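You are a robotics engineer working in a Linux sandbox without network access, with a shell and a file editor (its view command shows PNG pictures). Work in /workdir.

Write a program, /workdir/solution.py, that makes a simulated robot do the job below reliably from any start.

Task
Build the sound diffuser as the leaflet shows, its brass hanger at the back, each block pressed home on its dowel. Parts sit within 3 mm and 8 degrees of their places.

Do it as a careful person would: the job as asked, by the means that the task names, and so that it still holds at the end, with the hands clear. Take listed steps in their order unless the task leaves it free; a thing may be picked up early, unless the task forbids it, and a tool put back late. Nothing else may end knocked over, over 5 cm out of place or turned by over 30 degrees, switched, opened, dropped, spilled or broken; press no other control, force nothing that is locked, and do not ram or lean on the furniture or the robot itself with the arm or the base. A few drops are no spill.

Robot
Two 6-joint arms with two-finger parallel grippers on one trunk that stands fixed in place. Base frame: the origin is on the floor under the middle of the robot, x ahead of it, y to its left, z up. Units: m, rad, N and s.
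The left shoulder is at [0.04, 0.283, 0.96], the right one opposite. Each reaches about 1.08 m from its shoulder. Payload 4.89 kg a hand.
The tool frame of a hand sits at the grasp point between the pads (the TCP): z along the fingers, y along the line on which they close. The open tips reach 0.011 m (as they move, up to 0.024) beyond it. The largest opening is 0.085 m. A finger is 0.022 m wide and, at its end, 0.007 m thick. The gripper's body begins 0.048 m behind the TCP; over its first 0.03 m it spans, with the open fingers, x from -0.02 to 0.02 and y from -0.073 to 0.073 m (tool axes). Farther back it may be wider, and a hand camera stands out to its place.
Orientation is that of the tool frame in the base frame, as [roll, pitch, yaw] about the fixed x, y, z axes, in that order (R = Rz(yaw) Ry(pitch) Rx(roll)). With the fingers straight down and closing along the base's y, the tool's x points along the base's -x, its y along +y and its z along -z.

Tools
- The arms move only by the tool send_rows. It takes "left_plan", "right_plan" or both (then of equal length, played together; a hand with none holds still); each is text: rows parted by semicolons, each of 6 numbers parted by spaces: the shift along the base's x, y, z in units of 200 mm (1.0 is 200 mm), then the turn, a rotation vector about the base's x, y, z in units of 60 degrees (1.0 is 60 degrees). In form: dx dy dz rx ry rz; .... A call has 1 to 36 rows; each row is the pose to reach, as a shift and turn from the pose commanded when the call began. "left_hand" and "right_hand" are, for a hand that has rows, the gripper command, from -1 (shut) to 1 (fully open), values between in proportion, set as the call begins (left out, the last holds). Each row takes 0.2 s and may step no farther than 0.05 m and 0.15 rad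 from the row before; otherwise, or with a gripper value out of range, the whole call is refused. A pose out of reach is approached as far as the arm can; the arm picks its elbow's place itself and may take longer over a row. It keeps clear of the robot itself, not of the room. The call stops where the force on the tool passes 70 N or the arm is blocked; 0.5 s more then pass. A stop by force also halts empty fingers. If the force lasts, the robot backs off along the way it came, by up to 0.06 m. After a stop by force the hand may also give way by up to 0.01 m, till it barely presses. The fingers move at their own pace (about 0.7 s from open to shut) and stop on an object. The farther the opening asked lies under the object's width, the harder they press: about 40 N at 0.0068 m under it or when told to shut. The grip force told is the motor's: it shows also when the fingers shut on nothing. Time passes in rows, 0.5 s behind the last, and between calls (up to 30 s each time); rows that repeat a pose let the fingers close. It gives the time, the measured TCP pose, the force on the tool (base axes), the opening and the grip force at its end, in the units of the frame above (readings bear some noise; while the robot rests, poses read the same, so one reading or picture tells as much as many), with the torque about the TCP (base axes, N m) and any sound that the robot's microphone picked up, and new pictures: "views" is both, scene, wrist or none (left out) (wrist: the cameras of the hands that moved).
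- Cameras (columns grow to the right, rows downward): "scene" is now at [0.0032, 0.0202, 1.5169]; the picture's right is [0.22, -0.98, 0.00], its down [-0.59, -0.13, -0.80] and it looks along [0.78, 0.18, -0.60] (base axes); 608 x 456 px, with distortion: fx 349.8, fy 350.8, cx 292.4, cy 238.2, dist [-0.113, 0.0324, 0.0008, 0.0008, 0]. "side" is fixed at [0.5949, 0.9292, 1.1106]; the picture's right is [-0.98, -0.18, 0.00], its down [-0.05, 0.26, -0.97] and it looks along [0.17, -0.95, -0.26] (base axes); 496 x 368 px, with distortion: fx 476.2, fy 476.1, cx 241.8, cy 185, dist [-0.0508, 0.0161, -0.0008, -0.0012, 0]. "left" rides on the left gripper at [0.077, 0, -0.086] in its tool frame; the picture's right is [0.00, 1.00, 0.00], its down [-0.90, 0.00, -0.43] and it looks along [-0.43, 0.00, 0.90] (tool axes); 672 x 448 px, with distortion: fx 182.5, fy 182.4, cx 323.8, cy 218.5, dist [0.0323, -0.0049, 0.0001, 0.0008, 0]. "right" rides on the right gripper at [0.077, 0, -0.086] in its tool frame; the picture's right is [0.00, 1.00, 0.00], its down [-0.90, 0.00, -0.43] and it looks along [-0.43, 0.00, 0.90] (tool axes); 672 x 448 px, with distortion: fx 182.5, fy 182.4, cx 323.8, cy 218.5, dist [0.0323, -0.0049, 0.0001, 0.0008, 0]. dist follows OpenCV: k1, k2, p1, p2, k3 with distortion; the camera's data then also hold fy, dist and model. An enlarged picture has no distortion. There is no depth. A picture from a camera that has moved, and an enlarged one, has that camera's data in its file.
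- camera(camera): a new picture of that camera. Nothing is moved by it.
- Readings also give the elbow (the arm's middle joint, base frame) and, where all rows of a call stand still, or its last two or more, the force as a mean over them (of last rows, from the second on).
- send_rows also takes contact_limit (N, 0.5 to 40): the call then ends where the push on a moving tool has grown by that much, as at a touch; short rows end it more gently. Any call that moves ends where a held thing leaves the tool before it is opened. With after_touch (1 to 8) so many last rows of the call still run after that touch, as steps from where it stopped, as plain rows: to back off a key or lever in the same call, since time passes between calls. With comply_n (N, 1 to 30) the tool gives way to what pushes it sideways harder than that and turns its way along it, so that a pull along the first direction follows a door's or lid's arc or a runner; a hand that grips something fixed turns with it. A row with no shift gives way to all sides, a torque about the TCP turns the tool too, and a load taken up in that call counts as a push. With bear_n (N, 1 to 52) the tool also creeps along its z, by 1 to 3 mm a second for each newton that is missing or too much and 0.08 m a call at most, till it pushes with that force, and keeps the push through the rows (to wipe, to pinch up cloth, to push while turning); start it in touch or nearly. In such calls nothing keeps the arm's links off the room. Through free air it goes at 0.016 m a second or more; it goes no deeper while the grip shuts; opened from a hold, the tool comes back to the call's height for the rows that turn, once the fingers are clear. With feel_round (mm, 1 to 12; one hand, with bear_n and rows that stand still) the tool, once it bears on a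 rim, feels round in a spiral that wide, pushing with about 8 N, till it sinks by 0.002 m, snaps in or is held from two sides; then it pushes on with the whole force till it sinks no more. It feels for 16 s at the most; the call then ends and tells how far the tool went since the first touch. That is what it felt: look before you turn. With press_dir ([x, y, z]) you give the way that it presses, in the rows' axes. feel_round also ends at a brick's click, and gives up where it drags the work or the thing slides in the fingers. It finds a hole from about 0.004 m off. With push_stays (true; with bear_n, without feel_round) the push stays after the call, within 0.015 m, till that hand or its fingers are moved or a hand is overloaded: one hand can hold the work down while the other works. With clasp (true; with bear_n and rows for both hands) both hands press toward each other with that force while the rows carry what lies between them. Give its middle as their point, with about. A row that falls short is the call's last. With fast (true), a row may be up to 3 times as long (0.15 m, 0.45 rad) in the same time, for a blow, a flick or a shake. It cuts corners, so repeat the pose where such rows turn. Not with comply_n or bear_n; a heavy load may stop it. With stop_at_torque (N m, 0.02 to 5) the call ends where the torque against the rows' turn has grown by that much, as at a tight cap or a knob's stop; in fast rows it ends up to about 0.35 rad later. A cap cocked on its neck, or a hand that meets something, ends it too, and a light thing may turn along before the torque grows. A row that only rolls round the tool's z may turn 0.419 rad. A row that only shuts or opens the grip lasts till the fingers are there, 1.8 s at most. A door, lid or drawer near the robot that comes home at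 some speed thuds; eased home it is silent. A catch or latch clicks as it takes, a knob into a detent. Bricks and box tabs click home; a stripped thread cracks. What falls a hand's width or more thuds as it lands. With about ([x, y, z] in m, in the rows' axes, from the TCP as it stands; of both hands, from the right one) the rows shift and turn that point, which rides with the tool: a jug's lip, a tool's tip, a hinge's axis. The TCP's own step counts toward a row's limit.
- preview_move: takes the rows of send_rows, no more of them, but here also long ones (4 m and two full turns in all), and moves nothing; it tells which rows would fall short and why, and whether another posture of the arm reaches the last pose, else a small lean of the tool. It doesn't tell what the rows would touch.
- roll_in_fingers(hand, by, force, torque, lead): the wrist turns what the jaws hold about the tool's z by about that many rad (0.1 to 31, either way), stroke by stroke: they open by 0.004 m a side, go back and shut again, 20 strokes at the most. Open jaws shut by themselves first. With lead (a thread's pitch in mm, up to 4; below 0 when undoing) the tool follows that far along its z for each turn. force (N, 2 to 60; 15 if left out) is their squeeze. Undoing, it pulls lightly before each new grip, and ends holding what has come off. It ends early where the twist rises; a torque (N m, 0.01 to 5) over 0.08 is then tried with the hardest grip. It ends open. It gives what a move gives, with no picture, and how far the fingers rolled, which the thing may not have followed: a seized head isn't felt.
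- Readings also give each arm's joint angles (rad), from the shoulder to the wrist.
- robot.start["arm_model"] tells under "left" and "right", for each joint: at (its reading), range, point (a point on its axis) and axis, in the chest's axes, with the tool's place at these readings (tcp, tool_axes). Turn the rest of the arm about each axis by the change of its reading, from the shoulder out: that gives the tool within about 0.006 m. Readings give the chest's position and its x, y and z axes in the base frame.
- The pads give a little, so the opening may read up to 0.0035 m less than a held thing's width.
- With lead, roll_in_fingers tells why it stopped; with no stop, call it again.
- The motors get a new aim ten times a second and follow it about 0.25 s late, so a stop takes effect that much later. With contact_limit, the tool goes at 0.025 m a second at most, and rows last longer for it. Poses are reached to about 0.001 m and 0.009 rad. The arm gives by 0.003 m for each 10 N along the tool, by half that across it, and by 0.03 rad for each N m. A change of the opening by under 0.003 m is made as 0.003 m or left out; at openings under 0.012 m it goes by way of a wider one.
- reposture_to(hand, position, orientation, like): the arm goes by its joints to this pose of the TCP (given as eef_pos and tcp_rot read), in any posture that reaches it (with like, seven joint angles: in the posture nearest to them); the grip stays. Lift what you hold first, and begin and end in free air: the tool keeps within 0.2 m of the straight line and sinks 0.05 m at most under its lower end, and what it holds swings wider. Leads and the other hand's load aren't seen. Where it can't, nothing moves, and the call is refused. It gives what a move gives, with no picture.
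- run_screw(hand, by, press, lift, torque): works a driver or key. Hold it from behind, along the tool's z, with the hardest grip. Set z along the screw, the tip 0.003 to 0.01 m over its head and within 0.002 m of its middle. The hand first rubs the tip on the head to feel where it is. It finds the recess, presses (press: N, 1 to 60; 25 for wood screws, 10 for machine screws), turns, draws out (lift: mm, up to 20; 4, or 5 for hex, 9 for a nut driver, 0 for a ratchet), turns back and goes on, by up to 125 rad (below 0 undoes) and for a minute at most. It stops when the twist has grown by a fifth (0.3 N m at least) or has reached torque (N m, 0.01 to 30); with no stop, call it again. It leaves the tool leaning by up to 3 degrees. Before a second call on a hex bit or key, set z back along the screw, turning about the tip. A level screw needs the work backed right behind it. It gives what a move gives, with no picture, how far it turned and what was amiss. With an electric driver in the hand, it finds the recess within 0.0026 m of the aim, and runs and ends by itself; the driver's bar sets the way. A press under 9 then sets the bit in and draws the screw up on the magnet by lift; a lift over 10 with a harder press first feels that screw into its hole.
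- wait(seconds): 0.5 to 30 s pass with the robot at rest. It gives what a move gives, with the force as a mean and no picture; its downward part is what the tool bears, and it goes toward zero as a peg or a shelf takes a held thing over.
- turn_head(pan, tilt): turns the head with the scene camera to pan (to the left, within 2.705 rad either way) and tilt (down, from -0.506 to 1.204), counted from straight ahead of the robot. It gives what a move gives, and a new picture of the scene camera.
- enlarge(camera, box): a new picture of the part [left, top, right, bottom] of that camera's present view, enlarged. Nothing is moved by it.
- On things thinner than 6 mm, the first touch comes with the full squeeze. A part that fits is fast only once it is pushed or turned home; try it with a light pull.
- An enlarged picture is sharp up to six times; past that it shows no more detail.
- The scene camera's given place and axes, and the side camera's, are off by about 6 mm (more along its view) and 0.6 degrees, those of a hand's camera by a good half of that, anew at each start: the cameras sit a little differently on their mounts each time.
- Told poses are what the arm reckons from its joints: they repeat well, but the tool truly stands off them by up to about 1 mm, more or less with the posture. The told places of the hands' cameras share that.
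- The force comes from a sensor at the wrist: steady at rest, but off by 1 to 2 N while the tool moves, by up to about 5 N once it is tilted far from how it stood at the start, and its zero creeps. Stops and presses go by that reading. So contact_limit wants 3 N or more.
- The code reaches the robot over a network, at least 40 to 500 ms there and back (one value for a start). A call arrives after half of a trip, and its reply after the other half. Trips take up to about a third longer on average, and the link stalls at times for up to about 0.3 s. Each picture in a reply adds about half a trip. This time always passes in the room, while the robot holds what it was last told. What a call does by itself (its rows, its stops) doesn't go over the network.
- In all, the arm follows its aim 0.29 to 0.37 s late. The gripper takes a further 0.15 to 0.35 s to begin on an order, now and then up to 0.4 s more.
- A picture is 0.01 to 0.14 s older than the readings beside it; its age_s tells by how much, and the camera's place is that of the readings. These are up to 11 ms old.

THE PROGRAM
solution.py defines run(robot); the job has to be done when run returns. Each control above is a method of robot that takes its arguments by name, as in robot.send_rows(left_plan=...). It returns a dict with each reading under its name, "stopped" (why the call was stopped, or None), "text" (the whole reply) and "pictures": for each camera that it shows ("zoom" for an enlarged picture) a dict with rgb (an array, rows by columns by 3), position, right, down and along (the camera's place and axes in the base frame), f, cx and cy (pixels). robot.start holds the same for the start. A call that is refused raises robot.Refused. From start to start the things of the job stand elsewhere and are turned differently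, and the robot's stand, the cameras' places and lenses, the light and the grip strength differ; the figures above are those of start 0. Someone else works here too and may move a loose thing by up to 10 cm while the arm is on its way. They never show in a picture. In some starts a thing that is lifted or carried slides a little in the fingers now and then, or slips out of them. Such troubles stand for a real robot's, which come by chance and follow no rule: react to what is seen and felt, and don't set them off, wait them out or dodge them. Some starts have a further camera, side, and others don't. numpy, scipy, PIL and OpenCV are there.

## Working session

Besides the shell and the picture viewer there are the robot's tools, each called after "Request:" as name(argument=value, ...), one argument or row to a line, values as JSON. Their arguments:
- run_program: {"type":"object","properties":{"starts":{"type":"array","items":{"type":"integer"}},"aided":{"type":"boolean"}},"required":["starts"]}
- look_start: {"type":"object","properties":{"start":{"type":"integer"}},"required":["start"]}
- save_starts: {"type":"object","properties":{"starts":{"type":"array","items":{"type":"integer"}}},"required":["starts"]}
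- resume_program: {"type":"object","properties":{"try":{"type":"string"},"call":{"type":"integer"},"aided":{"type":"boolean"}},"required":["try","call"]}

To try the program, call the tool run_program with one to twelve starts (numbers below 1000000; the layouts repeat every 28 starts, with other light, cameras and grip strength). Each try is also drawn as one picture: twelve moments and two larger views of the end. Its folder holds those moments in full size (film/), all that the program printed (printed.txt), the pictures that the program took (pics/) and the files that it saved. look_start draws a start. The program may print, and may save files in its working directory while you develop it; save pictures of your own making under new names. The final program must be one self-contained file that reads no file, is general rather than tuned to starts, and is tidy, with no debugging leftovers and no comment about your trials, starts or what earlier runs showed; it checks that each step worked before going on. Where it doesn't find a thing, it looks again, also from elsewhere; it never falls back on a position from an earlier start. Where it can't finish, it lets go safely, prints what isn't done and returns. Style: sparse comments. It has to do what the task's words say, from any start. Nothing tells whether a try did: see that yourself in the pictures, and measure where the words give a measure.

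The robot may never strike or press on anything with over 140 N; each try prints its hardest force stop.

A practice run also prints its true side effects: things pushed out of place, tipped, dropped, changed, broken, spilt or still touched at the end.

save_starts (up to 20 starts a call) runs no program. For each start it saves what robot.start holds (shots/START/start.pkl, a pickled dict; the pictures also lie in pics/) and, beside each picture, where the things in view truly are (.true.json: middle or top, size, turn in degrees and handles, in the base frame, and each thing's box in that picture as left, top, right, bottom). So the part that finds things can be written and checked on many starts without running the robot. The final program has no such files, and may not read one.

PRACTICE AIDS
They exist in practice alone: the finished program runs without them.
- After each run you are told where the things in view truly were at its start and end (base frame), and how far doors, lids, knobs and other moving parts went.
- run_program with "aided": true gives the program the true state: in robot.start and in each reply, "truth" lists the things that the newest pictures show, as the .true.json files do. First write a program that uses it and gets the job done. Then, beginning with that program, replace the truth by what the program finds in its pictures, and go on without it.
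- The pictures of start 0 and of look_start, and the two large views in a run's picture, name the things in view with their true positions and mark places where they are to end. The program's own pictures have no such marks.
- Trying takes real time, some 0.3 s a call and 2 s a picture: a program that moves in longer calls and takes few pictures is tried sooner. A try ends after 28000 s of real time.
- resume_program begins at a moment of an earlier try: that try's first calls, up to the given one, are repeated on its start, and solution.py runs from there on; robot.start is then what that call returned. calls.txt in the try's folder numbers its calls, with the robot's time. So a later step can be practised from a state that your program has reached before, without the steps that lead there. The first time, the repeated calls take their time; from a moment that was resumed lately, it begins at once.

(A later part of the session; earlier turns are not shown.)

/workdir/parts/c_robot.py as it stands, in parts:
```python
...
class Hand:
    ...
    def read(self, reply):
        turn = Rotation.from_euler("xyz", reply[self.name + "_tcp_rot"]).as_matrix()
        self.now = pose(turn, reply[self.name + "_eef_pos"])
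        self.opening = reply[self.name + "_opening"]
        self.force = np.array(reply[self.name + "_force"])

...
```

```bash
cd /workdir; cat parts/c_robot.py parts/x_exp.py exp/e5.py
```

```text
CAMERA = pose(rot([-0.3487, -0.3487, 1.5427]), [0.077, 0, -0.086])


def box(low, high, T=np.eye(4)):
    low, high = np.array(low, float), np.array(high, float)
    return T @ pose(p=(low + high) / 2), np.abs(high - low) / 2


def fingertip(opening):
    """How far the finger tips stand beyond the TCP at this opening."""
    return np.sqrt(0.0575 ** 2 - (opening / 2 - 0.0057) ** 2) - 0.033


def gripper_boxes(opening):
    """The hand in its tool frame: two pads first, then the rest of the fingers, the body and the camera."""
    w, tip = opening / 2, fingertip(opening)
    fingers = [([-0.011, w, tip - 0.038], [0.011, w + 0.007, tip]),
               ([-0.008, w + 0.006, tip - 0.045], [0.008, w + 0.014, tip - 0.006]),
               ([-0.0195, w, tip - 0.06], [0.0195, w + 0.011, tip - 0.037]),
               ([-0.015, w, tip - 0.075], [0.015, w + 0.033, tip - 0.042])]
    boxes = [box(np.multiply(a, [1, s, 1]), np.multiply(b, [1, s, 1])) for a, b in fingers for s in (1, -1)]
    return boxes + [box([-0.02, -0.073, -0.1], [0.02, 0.073, -0.048]),
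                    box([-0.038, -0.038, -0.29], [0.038, 0.038, -0.098]),
                    box([-0.055, -0.02, -0.12], [-0.03, 0.02, -0.08]),
                    box([-0.016, -0.016, -0.028], [0.016, 0.016, 0.001], CAMERA)]


def link_box(a, b, radius):
    along = unit(b - a)
    across = unit(np.cross(along, [0.02, 0.03, 1]))
    half = np.linalg.norm(b - a, axis=-1)[..., None] / 2 * X + radius
    return pose(np.stack([along, across, np.cross(along, across)], -1), (a + b) / 2), half


def clearance(boxes, obstacles, cap=0.03):
    """The least gap (up to cap) of each box, given as arrays of poses and half sizes, to the obstacles."""
    A, half = boxes[0].reshape(-1, 4, 4), np.broadcast_to(boxes[1], (*boxes[0].shape[:-2], 3)).reshape(-1, 3)
    gaps = np.full(len(A), cap)
    if len(obstacles) and len(A):
        B, other = (np.array(part) for part in zip(*obstacles))
        bounds = [dot(np.abs(T[:, :3, :3]), h[:, None]) for T, h in ((A, half), (B, other))]
        near = np.abs(A[:, None, :3, 3] - B[:, :3, 3]) < bounds[0][:, None] + bounds[1] + cap
        i, j = np.nonzero(near.all(-1))
        a, b = A[i, :3, :3].transpose(0, 2, 1), B[j, :3, :3].transpose(0, 2, 1)
        axes = np.concatenate([a, b, unit(np.cross(a[:, :, None], b[:, None]).reshape(-1, 9, 3) + 1e-9)], 1)
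        apart = (np.abs(dot(axes, (A[i, :3, 3] - B[j, :3, 3])[:, None]))
                 - dot(np.abs(axes @ A[i, :3, :3]), half[i, None]) - dot(np.abs(axes @ B[j, :3, :3]), other[j, None]))
        np.minimum.at(gaps, i, apart.max(1))
    return gaps.reshape(boxes[0].shape[:-2])


class Hand:
    def __init__(self, name, start):
        self.name = name
        self.side = 1 if name == "left" else -1
        self.kin = Kinematics(start["arm_model"][name], pose(np.array(start["chest axes"]).T, start["chest position"]))
        self.mount = np.eye(4)
        self.held = None
        self.read(start)
        self.aim = self.now

    def read(self, reply):
        turn = Rotation.from_euler("xyz", reply[self.name + "_tcp_rot"]).as_matrix()
        self.now = pose(turn, reply[self.name + "_eef_pos"])
        self.opening = reply[self.name + "_opening"]
        self.force = np.array(reply[self.name + "_force"])

    def shape(self, poses, opening=None):
        """Boxes of the hand at these poses and, with a margin, of its wrist and arm."""
        local, half = (np.array(part) for part in zip(*gripper_boxes(self.opening if opening is None else opening)))
        elbow, fore_end, wrist, knuckle = self.kin.solve(poses)[2]
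        links = [link_box(wrist, knuckle, 0.05), link_box(fore_end, wrist, 0.055), link_box(elbow, fore_end, 0.055)]
        return (np.concatenate([poses[:, None] @ local, np.stack([T for T, _ in links], 1)], 1),
                np.concatenate([np.tile(half, (len(poses), 1, 1)), np.stack([h for _, h in links], 1)], 1))

    def boxes(self, at=None):
        T, half = self.shape((self.now if at is None else at)[None])
        return list(zip(T[0], half[0]))

    def swing(self, start, goal, rise=0.0):
        """Poses from start to goal with the joints turning evenly, arched up by about rise."""
        a, b = self.kin.solve(np.array([start, goal]))[0]
        s = np.linspace(0, 1, 8 + int(np.abs(b - a).max() / 0.03 + gap(start, goal)[0] / 0.01 + rise / 0.005))[:, None]
        arch = np.sqrt(np.clip(np.sin(np.pi * s), 0, 1)) * rise / 0.8 * self.kin.sign * [0, -1, 0, 1, 0, 0]
        return list(self.kin.forward(a + s * (b - a) + arch))


def line(start, goal, step=0.004):
    distance, angle = gap(start, goal)
    count = 1 + int(max(distance / step, angle / 0.03))
    return [between(start, goal, (i + 1) / count) for i in range(count)]


def thin_out(start, path, stride=0.047):
    """The fewest of a dense path's poses that keep every row within its limits."""
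    rows, last = [start], start
    for T in path:
        distance, angle = gap(rows[-1], T)
        if (distance > stride or angle > 0.142) and last is not rows[-1]:
            rows.append(last)
            distance, angle = gap(last, T)
        if distance > stride or angle > 0.142:
            count, first = 1 + int(max(distance / stride, angle / 0.142)), rows[-1]
            rows += [between(first, T, (i + 1) / count) for i in range(count - 1)]
        last = T
    return rows[1:] + [last]


class Body:
    """The robot's two hands and its cameras."""

    def __init__(self, robot):
        self.robot = robot
        self.hands = [Hand(name, robot.start) for name in HANDS]
        self.raw = dict(robot.start["pictures"])
        self.heard = ""

    def other(self, hand):
        return self.hands[hand is self.hands[0]]

    def send(self, plans, grips=None, **options):
        """Plays rows of poses for each hand in plans; returns why it stopped early, or None."""
        count = max(len(rows) for rows in plans.values())
        orders = {hand.name + "_hand": float(np.clip(width / 0.0425 - 1, -1, 1)) for hand, width in (grips or {}).items()}
        self.heard = ""
        for first in range(0, count, 36):
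            for hand, rows in plans.items():
                part = np.array((rows + rows[-1:] * count)[first:min(first + 36, count)])
                shift = (part[:, :3, 3] - hand.aim[:3, 3]) / 0.2
                turn = rotvec(part[:, :3, :3] @ hand.aim[:3, :3].T) / (np.pi / 3)
                orders[hand.name + "_plan"] = ";".join(" ".join(f"{v:.5f}" for v in row) for row in np.hstack([shift, turn]))
                hand.aim = part[-1]
            reply = self.robot.send_rows(**orders, **options)
            self.heard += str(reply.get("heard", ""))
            for hand in self.hands:
                hand.read(reply)
            if reply["stopped"]:
                for hand in plans:
                    hand.aim = hand.now
                return reply["stopped"]
        return None

    def move(self, hand, *goals, stride=0.047, grip=None, **options):
        """A straight move through the goals."""
        rows = [hand.aim]
        for goal in goals:
            rows += thin_out(rows[-1], [goal], stride)
        return self.send({hand: rows[1:]}, None if grip is None else {hand: grip}, **options)

    def grip(self, hand, width):
        self.send({hand: [hand.aim]}, {hand: width})

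    def turn_head(self, target):
        offset = target - self.raw["scene"]["position"]
        reply = self.robot.turn_head(pan=float(np.arctan2(offset[1], offset[0])),
                                     tilt=float(np.arctan2(-offset[2], np.hypot(*offset[:2]))))
        self.raw["scene"] = reply["pictures"]["scene"]

    def look(self, hand, points=None, frame=None):
        """An enlarged picture by a hand's camera (the head's with no hand) of these points or of a frame."""
        name = hand.name if hand else "scene"
        raw = self.raw[name]
        size = np.array(raw["rgb"].shape[1::-1], float)
        if frame is None:
            q = apply(inv(hand.now @ CAMERA if hand else View(raw).T), points)
            q = np.clip(q[:, :2] / np.maximum(q[:, 2:], 0.02), -1.9, 1.9)
            square = dot(q, q)[:, None]
            uv = [raw["cx"], raw["cy"]] + raw["f"] * q * (1 + raw["dist"][0] * square + raw["dist"][1] * square ** 2)
            low, high = np.clip(uv.min(0), 0, size), np.clip(uv.max(0), 0, size)
            half = size / 2 * np.clip(((high - low + 8) / size).max(), 1 / 6, 1)
            middle = np.clip((low + high) / 2, half, size - half)
            frame = [*(middle - half), *(middle + half)]
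        picture = self.robot.enlarge(camera=name, box=[int(round(v)) for v in frame])["pictures"]["zoom"]
        hidden = [(T, half + 0.0015) for h in self.hands for i, (T, half) in enumerate(h.boxes())
                  if h is not hand or i < 9]
        view = View(picture, hand.mount if hand else np.eye(4), hidden)
        view.hand = hand
        return view
import pickle
LOG=[]
class Rec:
    def __init__(s,robot):
        s.r=robot; s.start=robot.start; s.Refused=robot.Refused; s.last=robot.start
        LOG.append(('start',{},robot.start))
    def __getattr__(s,n):
        f=getattr(s.r,n)
        def g(**k):
            r=f(**k); LOG.append((n,k,r))
            if 'left_eef_pos' in r: s.last=r
            return r
        return g
def save():
    pickle.dump(LOG,open('log.pkl','wb'))
def tcp(r,h):
    return pose(Rotation.from_euler('xyz',r[h+'_tcp_rot']).as_matrix(),r[h+'_eef_pos'])
class XArm:
    def __init__(s,robot,h):
        s.r=robot;s.h=h;s.aim=tcp(robot.start,h)
    def rows(s,goals,step=0.045,turn=0.14):
        out=[];A=s.aim
        for B in goals:
            d,a=gap(A,B);n=max(1,int(np.ceil(max(d/step,a/turn))))
            out+=[between(A,B,(i+1)/n) for i in range(n)];A=B
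        return out
    def go(s,*goals,step=0.045,grip=None,**k):
        R=s.rows(goals,step)
        if grip is not None: k[s.h+'_hand']=float(np.clip(grip/0.0425-1,-1,1))
        for i in range(0,len(R),18):
            P=R[i:i+18]
            txt=";".join(" ".join(f"{v:.5f}" for v in np.r_[(T[:3,3]-s.aim[:3,3])/0.2,rotvec(T[:3,:3]@s.aim[:3,:3].T)/(np.pi/3)]) for T in P)
            r=s.r.send_rows(**{s.h+'_plan':txt},**k)
            s.aim=P[-1]
            M=tcp(r,s.h)
            print(s.h,'t',r['clock'],'pos',np.round(M[:3,3],4),'err mm',np.round((M[:3,3]-s.aim[:3,3])*1e3,1),'mrad',np.round(rotvec(M[:3,:3]@s.aim[:3,:3].T)*1e3,1),'F',r[s.h+'_force'],'M',r[s.h+'_moment'],'open',r[s.h+'_opening'],r[s.h+'_grip_force'],r['stopped'],{a:b for a,b in r.items() if 'sound' in a})
            if r['stopped']:
                s.aim=M;break
        return r
    def zoom(s,box):
        return s.r.enlarge(camera=s.h,box=box)['pictures']['zoom']
def offsets(truth):
    best=None
    for dx in (0,.05):
        for dy in (-.1,-.05,0,.05):
            n=sum(1 for t in truth if t['tilt']==0 and min(abs(t['centre'][0]-dx-x) for x in (.733,.802,.871))<.002 and min(abs(t['centre'][1]-dy-y) for y in (.225,.295,.365,-.125,-.195,-.265,-.16,-.09,-.02,.05,.12,.19,.26,.33))<.002)
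            if best is None or n>best[0]: best=(n,dx,dy)
    return np.array([.89+best[1],.05+best[2],.745])
SURVEY=[((-0.08,0.14,0.20),0.1,0,0),((-0.04,0.38,0.22),0,0,0),((0.02,0.30,0.21),0.15,0,-np.pi/2),((-0.24,0.26,0.15),0.6,-0.9,np.pi),((-0.14,0.20,0.19),0.0,0,np.pi/2)]
def survey_pose(h,c,spec):
    p,lean,head,roll=spec
    for back in np.arange(0,.2,.01):
        T=tool_down(c+np.multiply(p,[1,h.side,1])-back*X,lean,head*h.side,roll*h.side)
        if h.kin.solve(T)[1]: return T,back
    return None,None
def run(robot):
    robot=Rec(robot); b=Body(robot)
    c=offsets(robot.start['truth']);print(c)
    b.send({h:thin_out(h.aim,h.swing(h.aim,tool_down([.76,.45*h.side,1.05]))) for h in b.hands})
    b.look(None,np.array([[x,y,.75] for x in (.6,1.1) for y in (-.45,.45)]))
    b.look(None,c+CORNERS*[.04,.22,.15]+[.2,0,.13])
    for dy in (-.27,0,.27): b.look(None,c+CORNERS*[.17,.16,.03]+[-.08,dy,.03])
    for spec in SURVEY:
        P={h:survey_pose(h,c,spec)[0] for h in b.hands}
        b.send({h:thin_out(h.aim,h.swing(h.aim,T)) for h,T in P.items() if T is not None})
        for h in b.hands: b.look(h,frame=[152,0,496,230])
    print(robot.last['clock'])
    save()
```

View /workdir/start0/pics/000_scene.png

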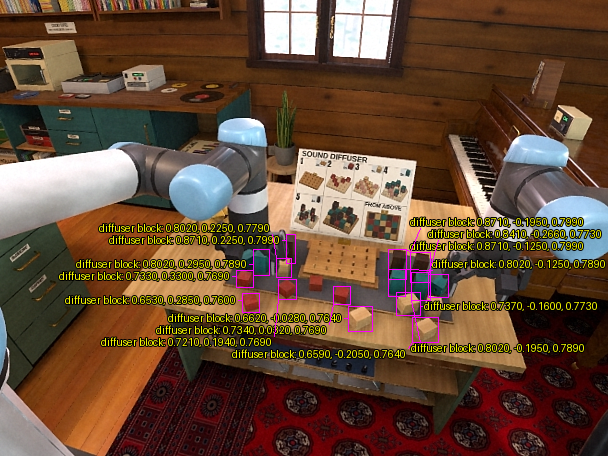

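```bash
cd /workdir; ls runs shots/0 shots/0/pics; cat exp/ut.py; cat shots/8/pics/000_scene.true.json | head -c 1500
```

```text
runs:
003_start0
004_start0
005_start0
006_start0
007_start1
007_start2
007_start3
007_start4
007_start5
007_start6

shots/0:
pics
start.pkl

shots/0/pics:
000_left.json
000_left.png
000_left.true.json
000_right.json
000_right.png
000_right.true.json
000_scene.json
000_scene.png
000_scene.true.json
000_side.json
000_side.png
000_side.true.json
import sys,pickle; sys.path.insert(0,'/workdir/parts')
from a_base import *
np.set_printoptions(precision=4,suppress=True,linewidth=170)
def cam(p): return pose(Rotation.from_matrix(np.array([p['right'],p['down'],p['along']]).T).as_matrix(),p['position'])
def proj(p,P):
    q=apply(inv(cam(p)),P);x=q[...,0]/q[...,2];y=q[...,1]/q[...,2]
    if 'dist' in p:
        k1,k2,p1,p2,k3=p['dist'];r=x*x+y*y;g=1+k1*r+k2*r*r
        x,y=x*g+2*p1*x*y+p2*(r+2*x*x),y*g+p1*(r+2*y*y)+2*p2*x*y
    return np.stack([p['cx']+p['f']*x,p['cy']+p.get('fy',p['f'])*y],-1)
def ray(p,uv):
    return cam(p)[:3,:3]@unit([(uv[0]-p['cx'])/p['f'],(uv[1]-p['cy'])/p['f'],1])
def tri(obs):
    A=np.zeros((3,3));b=np.zeros(3)
    for p,uv in obs:
        d=ray(p,uv);M=np.eye(3)-np.outer(d,d);A+=M;b+=M@p['position']
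    return np.linalg.solve(A,b)
def rect(p,x0,x1,y0,y1,z,res):
    xs=np.arange(x1,x0,-res);ys=np.arange(y1,y0,-res)
    P=np.stack([*np.meshgrid(xs,ys,indexing='ij'),np.full((len(xs),len(ys)),z)],-1)
    uv=proj(p,P).astype(np.float32)
    return cv2.remap(p['rgb'],uv[...,0],uv[...,1],cv2.INTER_CUBIC)[...,::-1].copy()
def tcp(r,h):
    return pose(Rotation.from_euler('xyz',r[h+'_tcp_rot']).as_matrix(),r[h+'_eef_pos'])
{"time_s": 0.0, "things": [{"name": "diffuser block", "centre": [0.751, 0.07, 0.771], "size": [0.038, 0.038, 0.05], "yaw": 180.0, "tilt": 85, "foot_top_z": [0.745, 0.797], "box": [310, 248, 327, 265]}, {"name": "diffuser block", "centre": [0.921, -0.025, 0.799], "size": [0.038, 0.038, 0.09], "yaw": -92.0, "tilt": 0, "foot_top_z": [0.754, 0.844], "box": [341, 213, 354, 235]}, {"name": "diffuser block", "centre": [0.783, 0.15, 0.769], "size": [0.038, 0.038, 0.03], "yaw": -90.0, "tilt": 0, "foot_top_z": [0.754, 0.784], "box": [292, 241, 305, 255]}, {"name": "diffuser block", "centre": [0.852, -0.025, 0.789], "size": [0.038, 0.038, 0.07], "yaw": -90.0, "tilt": 0, "foot_top_z": [0.754, 0.824], "box": [341, 228, 353, 249]}, {"name": "diffuser block", "centre": [0.783, 0.01, 0.779], "size": [0.038, 0.038, 0.05], "yaw": -91.0, "tilt": 0, "foot_top_z": [0.754, 0.804], "box": [329, 242, 342, 260]}, {"name": "diffuser block", "centre": [0.852, -0.165, 0.789], "size": [0.038, 0.038, 0.07], "yaw": -89.0, "tilt": 0, "foot_top_z": [0.754, 0.824], "box": [376, 233, 391, 253]}, {"name": "diffuser block", "centre": [0.714, 0.446, 0.76], "size": [0.038, 0.038, 0.03], "yaw": -134.0, "tilt": 0, "foot_top_z": [0.745, 0.775], "box": [211, 244, 226, 259]}, {"name": "diffuser block", "centre": [0.921, 0.325, 0.799], "size": [0.038, 0.038, 0.09], "yaw": -88.0, "tilt": 0, "foot_top_z":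 [0.754, 0.844], "box": [257, 203, 270, 225]}, {"name": "diffuser block", "centre": [0.851, 0.301, 0.773], "size": [0.0
```

```bash
cd /workdir; python - <<'E'
s=open('exp/e5.py').read()
a=s.index('def offsets');b=s.index('SURVEY=')
s=s[:a]+'''CEN={0:(.89,.05),1:(.94,.05),2:(.89,.1),3:(.94,.05),4:(.94,.1),5:(.89,-.05),6:(.89,.1),7:(.94,0),8:(.94,.1),9:(.94,0),10:(.89,.05),11:(.94,0),12:(.94,.1),13:(.94,.1),14:(.89,-.05),15:(.89,0),16:(.94,.1),17:(.89,.1),18:(.94,-.05),19:(.94,.05),20:(.89,.05),21:(.94,.1),22:(.94,0),23:(.89,0),24:(.89,.05),25:(.89,.1),26:(.89,.1),27:(.89,0)}
def offsets(truth):
    import os
    return np.array([*CEN[int(os.getcwd().split('start')[-1])],.745])
'''+s[b:]
open('exp/e5.py','w').write(s)
E
cat parts/a_base.py parts/b_view.py parts/c_robot.py parts/x_exp.py exp/e5.py > solution.py; python -c "import solution"
```

```text
(no output)
```

Request:
run_program(
  starts=[0,4,5,8,13,18,22,25],
  aided=true,
)

```text
start 0: the program ran to its end; ended at 23 s after 21 calls; force stops 0; side effects: none; picture: runs/008_start0/film.png
truly, at the start (base frame, m): diffuser block middle [0.662, -0.028, 0.764], turned 132.0 degrees; diffuser block middle [0.871, -0.125, 0.799], turned -92.0 degrees; diffuser block middle [0.734, 0.032, 0.769], turned 82.0 degrees; diffuser block middle [0.802, -0.125, 0.789], turned -90.0 degrees; diffuser block middle [0.737, -0.16, 0.773], turned 93.0 degrees; diffuser block middle [0.841, -0.266, 0.773], turned -48.0 degrees; diffuser block middle [0.733, 0.33, 0.769], turned -92.0 degrees; diffuser block middle [0.871, 0.225, 0.799], turned -88.0 degrees; diffuser block middle [0.802, 0.225, 0.779], turned -87.0 degrees; diffuser block middle [0.871, 0.295, 0.799], turned -93.0 degrees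; diffuser block middle [0.721, 0.194, 0.769], turned 147.0 degrees; diffuser block middle [0.802, -0.195, 0.789], turned -92.0 degrees; diffuser block middle [0.659, -0.205, 0.764], turned 129.0 degrees; diffuser block middle [0.653, 0.285, 0.76], turned 34.0 degrees; diffuser block middle [0.802, 0.295, 0.789], turned -91.0 degrees; diffuser block middle [0.871, -0.195, 0.799], turned -93.0 degrees
truly, at the end (base frame, m): diffuser block middle [0.662, -0.028, 0.764], turned 132.0 degrees; diffuser block middle [0.871, -0.125, 0.799], turned -92.0 degrees; diffuser block middle [0.734, 0.032, 0.769], turned 82.0 degrees; diffuser block middle [0.802, -0.125, 0.789], turned -90.0 degrees; diffuser block middle [0.737, -0.16, 0.773], turned 93.0 degrees; diffuser block middle [0.841, -0.266, 0.773], turned -48.0 degrees; diffuser block middle [0.733, 0.33, 0.769], turned -92.0 degrees; diffuser block middle [0.871, 0.225, 0.799], turned -88.0 degrees; diffuser block middle [0.802, 0.225, 0.779], turned -87.0 degrees; diffuser block middle [0.871, 0.295, 0.799], turned -93.0 degrees; diffuser block middle [0.721, 0.194, 0.769], turned 147.0 degrees; diffuser block middle [0.802, -0.195, 0.789], turned -92.0 degrees; diffuser block middle [0.659, -0.205, 0.764], turned 129.0 degrees; diffuser block middle [0.653, 0.285, 0.76], turned 34.0 degrees; diffuser block middle [0.802, 0.295, 0.789], turned -91.0 degrees; diffuser block middle [0.871, -0.195, 0.799], turned -93.0 degrees
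[0.89  0.05  0.745]
22.2

start 4: the program ran to its end; ended at 22 s after 21 calls; force stops 0; side effects: none; picture: runs/008_start4/film.png
truly, at the start (base frame, m): diffuser block middle [0.783, 0.03, 0.779], turned -86.0 degrees; diffuser block middle [0.937, -0.078, 0.773], turned 146.0 degrees; diffuser block middle [0.783, 0.1, 0.769], turned -90.0 degrees; diffuser block middle [0.852, -0.075, 0.789], turned -90.0 degrees; diffuser block middle [0.783, -0.04, 0.779], turned -91.0 degrees; diffuser block middle [0.852, -0.215, 0.789], turned -89.0 degrees; diffuser block middle [0.72, 0.477, 0.76], turned 1.0 degrees; diffuser block middle [0.921, 0.275, 0.799], turned -88.0 degrees; diffuser block middle [0.852, 0.275, 0.779], turned -87.0 degrees; diffuser block middle [0.929, 0.33, 0.773], turned 8.0 degrees; diffuser block middle [0.701, 0.174, 0.76], turned -111.0 degrees; diffuser block middle [0.89, -0.157, 0.773], turned -88.0 degrees; diffuser block middle [0.727, -0.106, 0.764], turned 50.0 degrees; diffuser block middle [0.717, 0.288, 0.76], turned 136.0 degrees; diffuser block middle [0.852, 0.345, 0.789], turned -91.0 degrees; diffuser block middle [0.959, -0.191, 0.773], turned 71.0 degrees
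truly, at the end (base frame, m): diffuser block middle [0.783, 0.03, 0.779], turned -86.0 degrees; diffuser block middle [0.937, -0.078, 0.773], turned 146.0 degrees; diffuser block middle [0.783, 0.1, 0.769], turned -90.0 degrees; diffuser block middle [0.852, -0.075, 0.789], turned -90.0 degrees; diffuser block middle [0.783, -0.04, 0.779], turned -91.0 degrees; diffuser block middle [0.852, -0.215, 0.789], turned -89.0 degrees; diffuser block middle [0.72, 0.477, 0.76], turned 1.0 degrees; diffuser block middle [0.921, 0.275, 0.799], turned -88.0 degrees; diffuser block middle [0.852, 0.275, 0.779], turned -87.0 degrees; diffuser block middle [0.929, 0.33, 0.773], turned 8.0 degrees; diffuser block middle [0.701, 0.174, 0.76], turned -111.0 degrees; diffuser block middle [0.89, -0.157, 0.773], turned -88.0 degrees; diffuser block middle [0.727, -0.106, 0.764], turned 50.0 degrees; diffuser block middle [0.717, 0.288, 0.76], turned 136.0 degrees; diffuser block middle [0.852, 0.345, 0.789], turned -91.0 degrees; diffuser block middle [0.959, -0.191, 0.773], turned 71.0 degrees
[0.94  0.1   0.745]
21.6

start 5: the program ran to its end; ended at 22 s after 21 calls; force stops 0; side effects: none; picture: runs/008_start5/film.png
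truly, at the start (base frame, m): diffuser block middle [0.753, -0.132, 0.773], turned 121.0 degrees; diffuser block middle [0.871, -0.225, 0.799], turned -92.0 degrees; diffuser block middle [0.718, -0.016, 0.769], turned -37.0 degrees; diffuser block middle [0.802, -0.225, 0.789], turned -90.0 degrees; diffuser block middle [0.696, -0.2, 0.77], turned 180.0 degrees; diffuser block middle [0.802, -0.365, 0.789], turned -89.0 degrees; diffuser block middle [0.68, 0.222, 0.76], turned 129.0 degrees; diffuser block middle [0.871, 0.125, 0.799], turned -88.0 degrees; diffuser block middle [0.802, 0.125, 0.779], turned -87.0 degrees; diffuser block middle [0.871, 0.195, 0.799], turned -93.0 degrees; diffuser block middle [0.733, 0.09, 0.769], turned -90.0 degrees; diffuser block middle [0.82, -0.307, 0.773], turned -33.0 degrees; diffuser block middle [0.659, -0.261, 0.764], turned 165.0 degrees; diffuser block middle [0.694, 0.154, 0.765], turned 6.0 degrees; diffuser block middle [0.802, 0.195, 0.789], turned -91.0 degrees; diffuser block middle [0.879, -0.289, 0.773], turned 151.0 degrees
truly, at the end (base frame, m): diffuser block middle [0.753, -0.132, 0.773], turned 121.0 degrees; diffuser block middle [0.871, -0.225, 0.799], turned -92.0 degrees; diffuser block middle [0.718, -0.016, 0.769], turned -37.0 degrees; diffuser block middle [0.802, -0.225, 0.789], turned -90.0 degrees; diffuser block middle [0.696, -0.2, 0.77], turned 180.0 degrees; diffuser block middle [0.802, -0.365, 0.789], turned -89.0 degrees; diffuser block middle [0.68, 0.222, 0.76], turned 129.0 degrees; diffuser block middle [0.871, 0.125, 0.799], turned -88.0 degrees; diffuser block middle [0.802, 0.125, 0.779], turned -87.0 degrees; diffuser block middle [0.871, 0.195, 0.799], turned -93.0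 degrees; diffuser block middle [0.733, 0.09, 0.769], turned -90.0 degrees; diffuser block middle [0.82, -0.307, 0.773], turned -33.0 degrees; diffuser block middle [0.659, -0.261, 0.764], turned 165.0 degrees; diffuser block middle [0.694, 0.154, 0.765], turned 6.0 degrees; diffuser block middle [0.802, 0.195, 0.789], turned -91.0 degrees; diffuser block middle [0.879, -0.289, 0.773], turned 151.0 degrees
[ 0.89  -0.05   0.745]
21.4

start 8: the program ran to its end; ended at 30 s after 21 calls; force stops 0; side effects: none; picture: runs/008_start8/film.png
truly, at the start (base frame, m): diffuser block middle [0.751, 0.07, 0.771], turned 180.0 degrees; diffuser block middle [0.921, -0.025, 0.799], turned -92.0 degrees; diffuser block middle [0.783, 0.15, 0.769], turned -90.0 degrees; diffuser block middle [0.852, -0.025, 0.789], turned -90.0 degrees; diffuser block middle [0.783, 0.01, 0.779], turned -91.0 degrees; diffuser block middle [0.852, -0.165, 0.789], turned -89.0 degrees; diffuser block middle [0.714, 0.446, 0.76], turned -134.0 degrees; diffuser block middle [0.921, 0.325, 0.799], turned -88.0 degrees; diffuser block middle [0.851, 0.301, 0.773], turned -86.0 degrees; diffuser block middle [0.921, 0.395, 0.799], turned -93.0 degrees; diffuser block middle [0.707, 0.248, 0.76], turned -22.0 degrees; diffuser block middle [0.905, -0.134, 0.773], turned 3.0 degrees; diffuser block middle [0.783, -0.06, 0.779], turned -93.0 degrees; diffuser block middle [0.785, 0.312, 0.769], turned 91.0 degrees; diffuser block middle [0.836, 0.386, 0.773], turned -61.0 degrees; diffuser block middle [0.995, -0.059, 0.773], turned 18.0 degrees
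truly, at the end (base frame, m): diffuser block middle [0.751, 0.07, 0.771], turned 180.0 degrees; diffuser block middle [0.921, -0.025, 0.799], turned -92.0 degrees; diffuser block middle [0.783, 0.15, 0.769], turned -90.0 degrees; diffuser block middle [0.852, -0.025, 0.789], turned -90.0 degrees; diffuser block middle [0.783, 0.01, 0.779], turned -91.0 degrees; diffuser block middle [0.852, -0.165, 0.789], turned -89.0 degrees; diffuser block middle [0.714, 0.446, 0.76], turned -134.0 degrees; diffuser block middle [0.921, 0.325, 0.799], turned -88.0 degrees; diffuser block middle [0.851, 0.301, 0.773], turned -86.0 degrees; diffuser block middle [0.921, 0.395, 0.799], turned -93.0 degrees; diffuser block middle [0.707, 0.248, 0.76], turned -22.0 degrees; diffuser block middle [0.905, -0.134, 0.773], turned 3.0 degrees; diffuser block middle [0.783, -0.06, 0.779], turned -93.0 degrees; diffuser block middle [0.785, 0.312, 0.769], turned 91.0 degrees; diffuser block middle [0.836, 0.386, 0.773], turned -61.0 degrees; diffuser block middle [0.995, -0.059, 0.773], turned 18.0 degrees
[0.94  0.1   0.745]
28.2

start 13: the program ran to its end; ended at 20 s after 21 calls; force stops 0; side effects: none; picture: runs/008_start13/film.png
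truly, at the start (base frame, m): diffuser block middle [0.713, 0.068, 0.764], turned -147.0 degrees; diffuser block middle [0.978, 0.002, 0.773], turned -2.0 degrees; diffuser block middle [0.762, 0.183, 0.769], turned 84.0 degrees; diffuser block middle [0.856, 0.0, 0.773], turned 178.0 degrees; diffuser block middle [0.783, 0.01, 0.779], turned -91.0 degrees; diffuser block middle [0.805, -0.163, 0.773], turned -12.0 degrees; diffuser block middle [0.703, 0.454, 0.76], turned 133.0 degrees; diffuser block middle [0.921, 0.325, 0.799], turned -88.0 degrees; diffuser block middle [0.837, 0.301, 0.773], turned 172.0 degrees; diffuser block middle [0.921, 0.395, 0.799], turned -93.0 degrees; diffuser block middle [0.783, 0.29, 0.769], turned -90.0 degrees; diffuser block middle [0.868, -0.103, 0.773], turned 156.0 degrees; diffuser block middle [0.783, -0.06, 0.779], turned -93.0 degrees; diffuser block middle [0.778, 0.368, 0.769], turned 92.0 degrees; diffuser block middle [0.861, 0.365, 0.773], turned 48.0 degrees; diffuser block middle [0.965, -0.118, 0.773], turned 119.0 degrees
truly, at the end (base frame, m): diffuser block middle [0.713, 0.068, 0.764], turned -147.0 degrees; diffuser block middle [0.978, 0.002, 0.773], turned -2.0 degrees; diffuser block middle [0.762, 0.183, 0.769], turned 84.0 degrees; diffuser block middle [0.856, 0.0, 0.773], turned 178.0 degrees; diffuser block middle [0.783, 0.01, 0.779], turned -91.0 degrees; diffuser block middle [0.805, -0.163, 0.773], turned -12.0 degrees; diffuser block middle [0.703, 0.454, 0.76], turned 133.0 degrees; diffuser block middle [0.921, 0.325, 0.799], turned -88.0 degrees; diffuser block middle [0.837, 0.301, 0.773], turned 172.0 degrees; diffuser block middle [0.921, 0.395, 0.799], turned -93.0 degrees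; diffuser block middle [0.783, 0.29, 0.769], turned -90.0 degrees; diffuser block middle [0.868, -0.103, 0.773], turned 156.0 degrees; diffuser block middle [0.783, -0.06, 0.779], turned -93.0 degrees; diffuser block middle [0.778, 0.368, 0.769], turned 92.0 degrees; diffuser block middle [0.861, 0.365, 0.773], turned 48.0 degrees; diffuser block middle [0.965, -0.118, 0.773], turned 119.0 degrees
[0.94  0.1   0.745]
20.3

start 18: the program ran to its end; ended at 26 s after 21 calls; force stops 0; side effects: none; picture: runs/008_start18/film.png
truly, at the start (base frame, m): diffuser block middle [0.783, -0.12, 0.779], turned -86.0 degrees; diffuser block middle [0.967, -0.216, 0.773], turned -118.0 degrees; diffuser block middle [0.783, -0.05, 0.769], turned -90.0 degrees; diffuser block middle [0.88, -0.235, 0.773], turned -68.0 degrees; diffuser block middle [0.707, -0.22, 0.764], turned -88.0 degrees; diffuser block middle [0.852, -0.365, 0.789], turned -89.0 degrees; diffuser block middle [0.704, 0.318, 0.76], turned 51.0 degrees; diffuser block middle [0.932, 0.105, 0.773], turned 35.0 degrees; diffuser block middle [0.852, 0.125, 0.779], turned -87.0 degrees; diffuser block middle [0.921, 0.195, 0.799], turned -93.0 degrees; diffuser block middle [0.783, 0.09, 0.769], turned -90.0 degrees; diffuser block middle [0.852, -0.311, 0.773], turned -26.0 degrees; diffuser block middle [0.783, -0.26, 0.779], turned -93.0 degrees; diffuser block middle [0.71, 0.091, 0.76], turned 177.0 degrees; diffuser block middle [0.852, 0.195, 0.789], turned -91.0 degrees; diffuser block middle [0.907, -0.339, 0.773], turned 65.0 degrees
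truly, at the end (base frame, m): diffuser block middle [0.783, -0.12, 0.779], turned -86.0 degrees; diffuser block middle [0.967, -0.216, 0.773], turned -118.0 degrees; diffuser block middle [0.783, -0.05, 0.769], turned -90.0 degrees; diffuser block middle [0.88, -0.235, 0.773], turned -68.0 degrees; diffuser block middle [0.707, -0.22, 0.764], turned -88.0 degrees; diffuser block middle [0.852, -0.365, 0.789], turned -89.0 degrees; diffuser block middle [0.704, 0.318, 0.76], turned 51.0 degrees; diffuser block middle [0.932, 0.105, 0.773], turned 35.0 degrees; diffuser block middle [0.852, 0.125, 0.779], turned -87.0 degrees; diffuser block middle [0.921, 0.195, 0.799], turned -93.0 degrees; diffuser block middle [0.783, 0.09, 0.769], turned -90.0 degrees; diffuser block middle [0.852, -0.311, 0.773], turned -26.0 degrees; diffuser block middle [0.783, -0.26, 0.779], turned -93.0 degrees; diffuser block middle [0.71, 0.091, 0.76], turned 177.0 degrees; diffuser block middle [0.852, 0.195, 0.789], turned -91.0 degrees; diffuser block middle [0.907, -0.339, 0.773], turned 65.0 degrees
[ 0.94  -0.05   0.745]
24.8

start 22: the program ran to its end; ended at 21 s after 21 calls; force stops 0; side effects: none; picture: runs/008_start22/film.png
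truly, at the start (base frame, m): diffuser block middle [0.783, -0.07, 0.779], turned -86.0 degrees; diffuser block middle [0.921, -0.175, 0.799], turned -92.0 degrees; diffuser block middle [0.783, 0.0, 0.769], turned -90.0 degrees; diffuser block middle [0.844, -0.157, 0.773], turned 136.0 degrees; diffuser block middle [0.708, -0.112, 0.764], turned -124.0 degrees; diffuser block middle [0.894, -0.314, 0.773], turned 18.0 degrees; diffuser block middle [0.712, 0.261, 0.76], turned -120.0 degrees; diffuser block middle [0.921, 0.175, 0.799], turned -88.0 degrees; diffuser block middle [0.852, 0.175, 0.779], turned -87.0 degrees; diffuser block middle [0.921, 0.233, 0.773], turned 148.0 degrees; diffuser block middle [0.715, 0.172, 0.76], turned -72.0 degrees; diffuser block middle [0.852, -0.245, 0.789], turned -92.0 degrees; diffuser block middle [0.718, -0.239, 0.764], turned 64.0 degrees; diffuser block middle [0.783, 0.21, 0.769], turned -87.0 degrees; diffuser block middle [0.852, 0.245, 0.789], turned -91.0 degrees; diffuser block middle [0.921, -0.245, 0.799], turned -93.0 degrees
truly, at the end (base frame, m): diffuser block middle [0.783, -0.07, 0.779], turned -86.0 degrees; diffuser block middle [0.921, -0.175, 0.799], turned -92.0 degrees; diffuser block middle [0.783, 0.0, 0.769], turned -90.0 degrees; diffuser block middle [0.844, -0.157, 0.773], turned 136.0 degrees; diffuser block middle [0.708, -0.112, 0.764], turned -124.0 degrees; diffuser block middle [0.894, -0.314, 0.773], turned 18.0 degrees; diffuser block middle [0.712, 0.261, 0.76], turned -120.0 degrees; diffuser block middle [0.921, 0.175, 0.799], turned -88.0 degrees; diffuser block middle [0.852, 0.175, 0.779], turned -87.0 degrees; diffuser block middle [0.921, 0.233, 0.773], turned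 148.0 degrees; diffuser block middle [0.715, 0.172, 0.76], turned -72.0 degrees; diffuser block middle [0.852, -0.245, 0.789], turned -92.0 degrees; diffuser block middle [0.718, -0.239, 0.764], turned 64.0 degrees; diffuser block middle [0.783, 0.21, 0.769], turned -87.0 degrees; diffuser block middle [0.852, 0.245, 0.789], turned -91.0 degrees; diffuser block middle [0.921, -0.245, 0.799], turned -93.0 degrees
[0.94  0.    0.745]
20.3

start 25: the program ran to its end; ended at 27 s after 21 calls; force stops 0; side effects: none; picture: runs/008_start25/film.png
truly, at the start (base frame, m): diffuser block middle [0.662, 0.047, 0.764], turned -88.0 degrees; diffuser block middle [0.895, -0.015, 0.773], turned 24.0 degrees; diffuser block middle [0.713, 0.139, 0.769], turned -89.0 degrees; diffuser block middle [0.802, -0.025, 0.789], turned -90.0 degrees; diffuser block middle [0.703, -0.018, 0.772], turned 180.0 degrees; diffuser block middle [0.79, -0.161, 0.773], turned 102.0 degrees; diffuser block middle [0.66, 0.406, 0.76], turned 78.0 degrees; diffuser block middle [0.871, 0.325, 0.799], turned -88.0 degrees; diffuser block middle [0.802, 0.325, 0.779], turned -87.0 degrees; diffuser block middle [0.871, 0.395, 0.799], turned -93.0 degrees; diffuser block middle [0.664, 0.244, 0.76], turned 38.0 degrees; diffuser block middle [0.802, -0.095, 0.789], turned -92.0 degrees; diffuser block middle [0.662, -0.139, 0.764], turned 180.0 degrees; diffuser block middle [0.733, 0.36, 0.769], turned -87.0 degrees; diffuser block middle [0.802, 0.395, 0.789], turned -91.0 degrees; diffuser block middle [0.918, -0.11, 0.773], turned 45.0 degrees
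truly, at the end (base frame, m): diffuser block middle [0.662, 0.047, 0.764], turned -88.0 degrees; diffuser block middle [0.895, -0.015, 0.773], turned 24.0 degrees; diffuser block middle [0.713, 0.139, 0.769], turned -89.0 degrees; diffuser block middle [0.802, -0.025, 0.789], turned -90.0 degrees; diffuser block middle [0.703, -0.018, 0.772], turned 180.0 degrees; diffuser block middle [0.79, -0.161, 0.773], turned 102.0 degrees; diffuser block middle [0.66, 0.406, 0.76], turned 78.0 degrees; diffuser block middle [0.871, 0.325, 0.799], turned -88.0 degrees; diffuser block middle [0.802, 0.325, 0.779], turned -87.0 degrees; diffuser block middle [0.871, 0.395, 0.799], turned -93.0 degrees; diffuser block middle [0.664, 0.244, 0.76], turned 38.0 degrees; diffuser block middle [0.802, -0.095, 0.789], turned -92.0 degrees; diffuser block middle [0.662, -0.139, 0.764], turned 180.0 degrees; diffuser block middle [0.733, 0.36, 0.769], turned -87.0 degrees; diffuser block middle [0.802, 0.395, 0.789], turned -91.0 degrees; diffuser block middle [0.918, -0.11, 0.773], turned 45.0 degrees
[0.89  0.1   0.745]
25.5
```

```bash
cd /workdir; ls runs/008_start0 runs/008_start0/pics | head -60; cat mont.py; python - <<'E'
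import pickle,numpy as np,cv2
L=pickle.load(open('runs/008_start13/log.pkl','rb'))
ims=[]
for n,k,r in L:
    if n=='enlarge':
        p=r['pictures']['zoom'];print(k,p['rgb'].shape,round(p['f']),np.round(p['position'],3),len(r.get('truth',[])))
        ims.append(p['rgb'][...,::-1])
import os;os.makedirs('pics',exist_ok=True)
for i,im in enumerate(ims): cv2.imwrite(f'pics/s13_{i}.png',im)
E
python mont.py pics/m.png 3 pics/s13_{0,1,2,3,4}.png;python mont.py pics/m2.png 3 pics/s13_{5,6,7,8,9,10,11,12,13,14}.png
```

```text
runs/008_start0:
calls.txt
film
film.png
log.pkl
pics
printed.txt
solution.py

runs/008_start0/pics:
000_left.json
000_left.png
000_right.json
000_right.png
000_scene.json
000_scene.png
000_side.json
000_side.png
002_zoom.json
002_zoom.png
003_zoom.json
003_zoom.png
004_zoom.json
004_zoom.png
005_zoom.json
005_zoom.png
006_zoom.json
006_zoom.png
009_zoom.json
009_zoom.png
010_zoom.json
010_zoom.png
012_zoom.json
012_zoom.png
013_zoom.json
013_zoom.png
016_zoom.json
016_zoom.png
017_zoom.json
017_zoom.png
019_zoom.json
019_zoom.png
020_zoom.json
020_zoom.png
023_zoom.json
023_zoom.png
024_zoom.json
024_zoom.png
import cv2,sys,numpy as np
out,cols=sys.argv[1],int(sys.argv[2]);ims=[cv2.imread(f) for f in sys.argv[3:]]
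H=max(i.shape[0] for i in ims);W=max(i.shape[1] for i in ims)
rows=-(-len(ims)//cols);M=np.zeros((rows*H,cols*W,3),np.uint8)
for k,(i,f) in enumerate(zip(ims,sys.argv[3:])):
    cv2.putText(i,f.split('/')[-1][:-4],(5,18),0,.6,(0,255,0),2)
    M[k//cols*H:k//cols*H+i.shape[0],k%cols*W:k%cols*W+i.shape[1]]=i
cv2.imwrite(out,M)
{'camera': 'scene', 'box': [167, 133, 490, 375]} (454, 608, 3) 612 [0.002 0.011 1.51 ] 16
{'camera': 'scene', 'box': [241, 112, 378, 214]} (454, 608, 3) 1483 [0.002 0.011 1.51 ] 16
{'camera': 'scene', 'box': [320, 194, 452, 294]} (454, 608, 3) 1516 [0.002 0.011 1.51 ] 16
{'camera': 'scene', 'box': [230, 189, 358, 285]} (454, 608, 3) 1610 [0.002 0.011 1.51 ] 16
{'camera': 'scene', 'box': [150, 182, 279, 279]} (454, 608, 3) 1567 [0.002 0.011 1.51 ] 16
{'camera': 'left', 'box': [152, 0, 496, 230]} (448, 672, 3) 365 [0.774 0.24  1.024] 16
{'camera': 'right', 'box': [152, 0, 496, 230]} (448, 672, 3) 365 [ 0.776 -0.04   1.023] 16
{'camera': 'left', 'box': [152, 0, 496, 230]} (448, 672, 3) 365 [0.821 0.481 1.051] 16
{'camera': 'right', 'box': [152, 0, 496, 230]} (448, 672, 3) 365 [ 0.824 -0.281  1.051] 16
{'camera': 'left', 'box': [152, 0, 496, 230]} (448, 672, 3) 365 [0.946 0.324 1.04 ] 16
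{'camera': 'right', 'box': [152, 0, 496, 230]} (448, 672, 3) 365 [ 0.938 -0.123  1.04 ] 16
{'camera': 'left', 'box': [152, 0, 496, 230]} (448, 672, 3) 365 [0.708 0.349 1.01 ] 16
{'camera': 'right', 'box': [152, 0, 496, 230]} (448, 672, 3) 365 [ 0.71  -0.149  1.01 ] 16
{'camera': 'left', 'box': [152, 0, 496, 230]} (448, 672, 3) 365 [0.799 0.377 1.022] 16
{'camera': 'right', 'box': [152, 0, 496, 230]} (448, 672, 3) 365 [ 0.8   -0.177  1.021] 16
```

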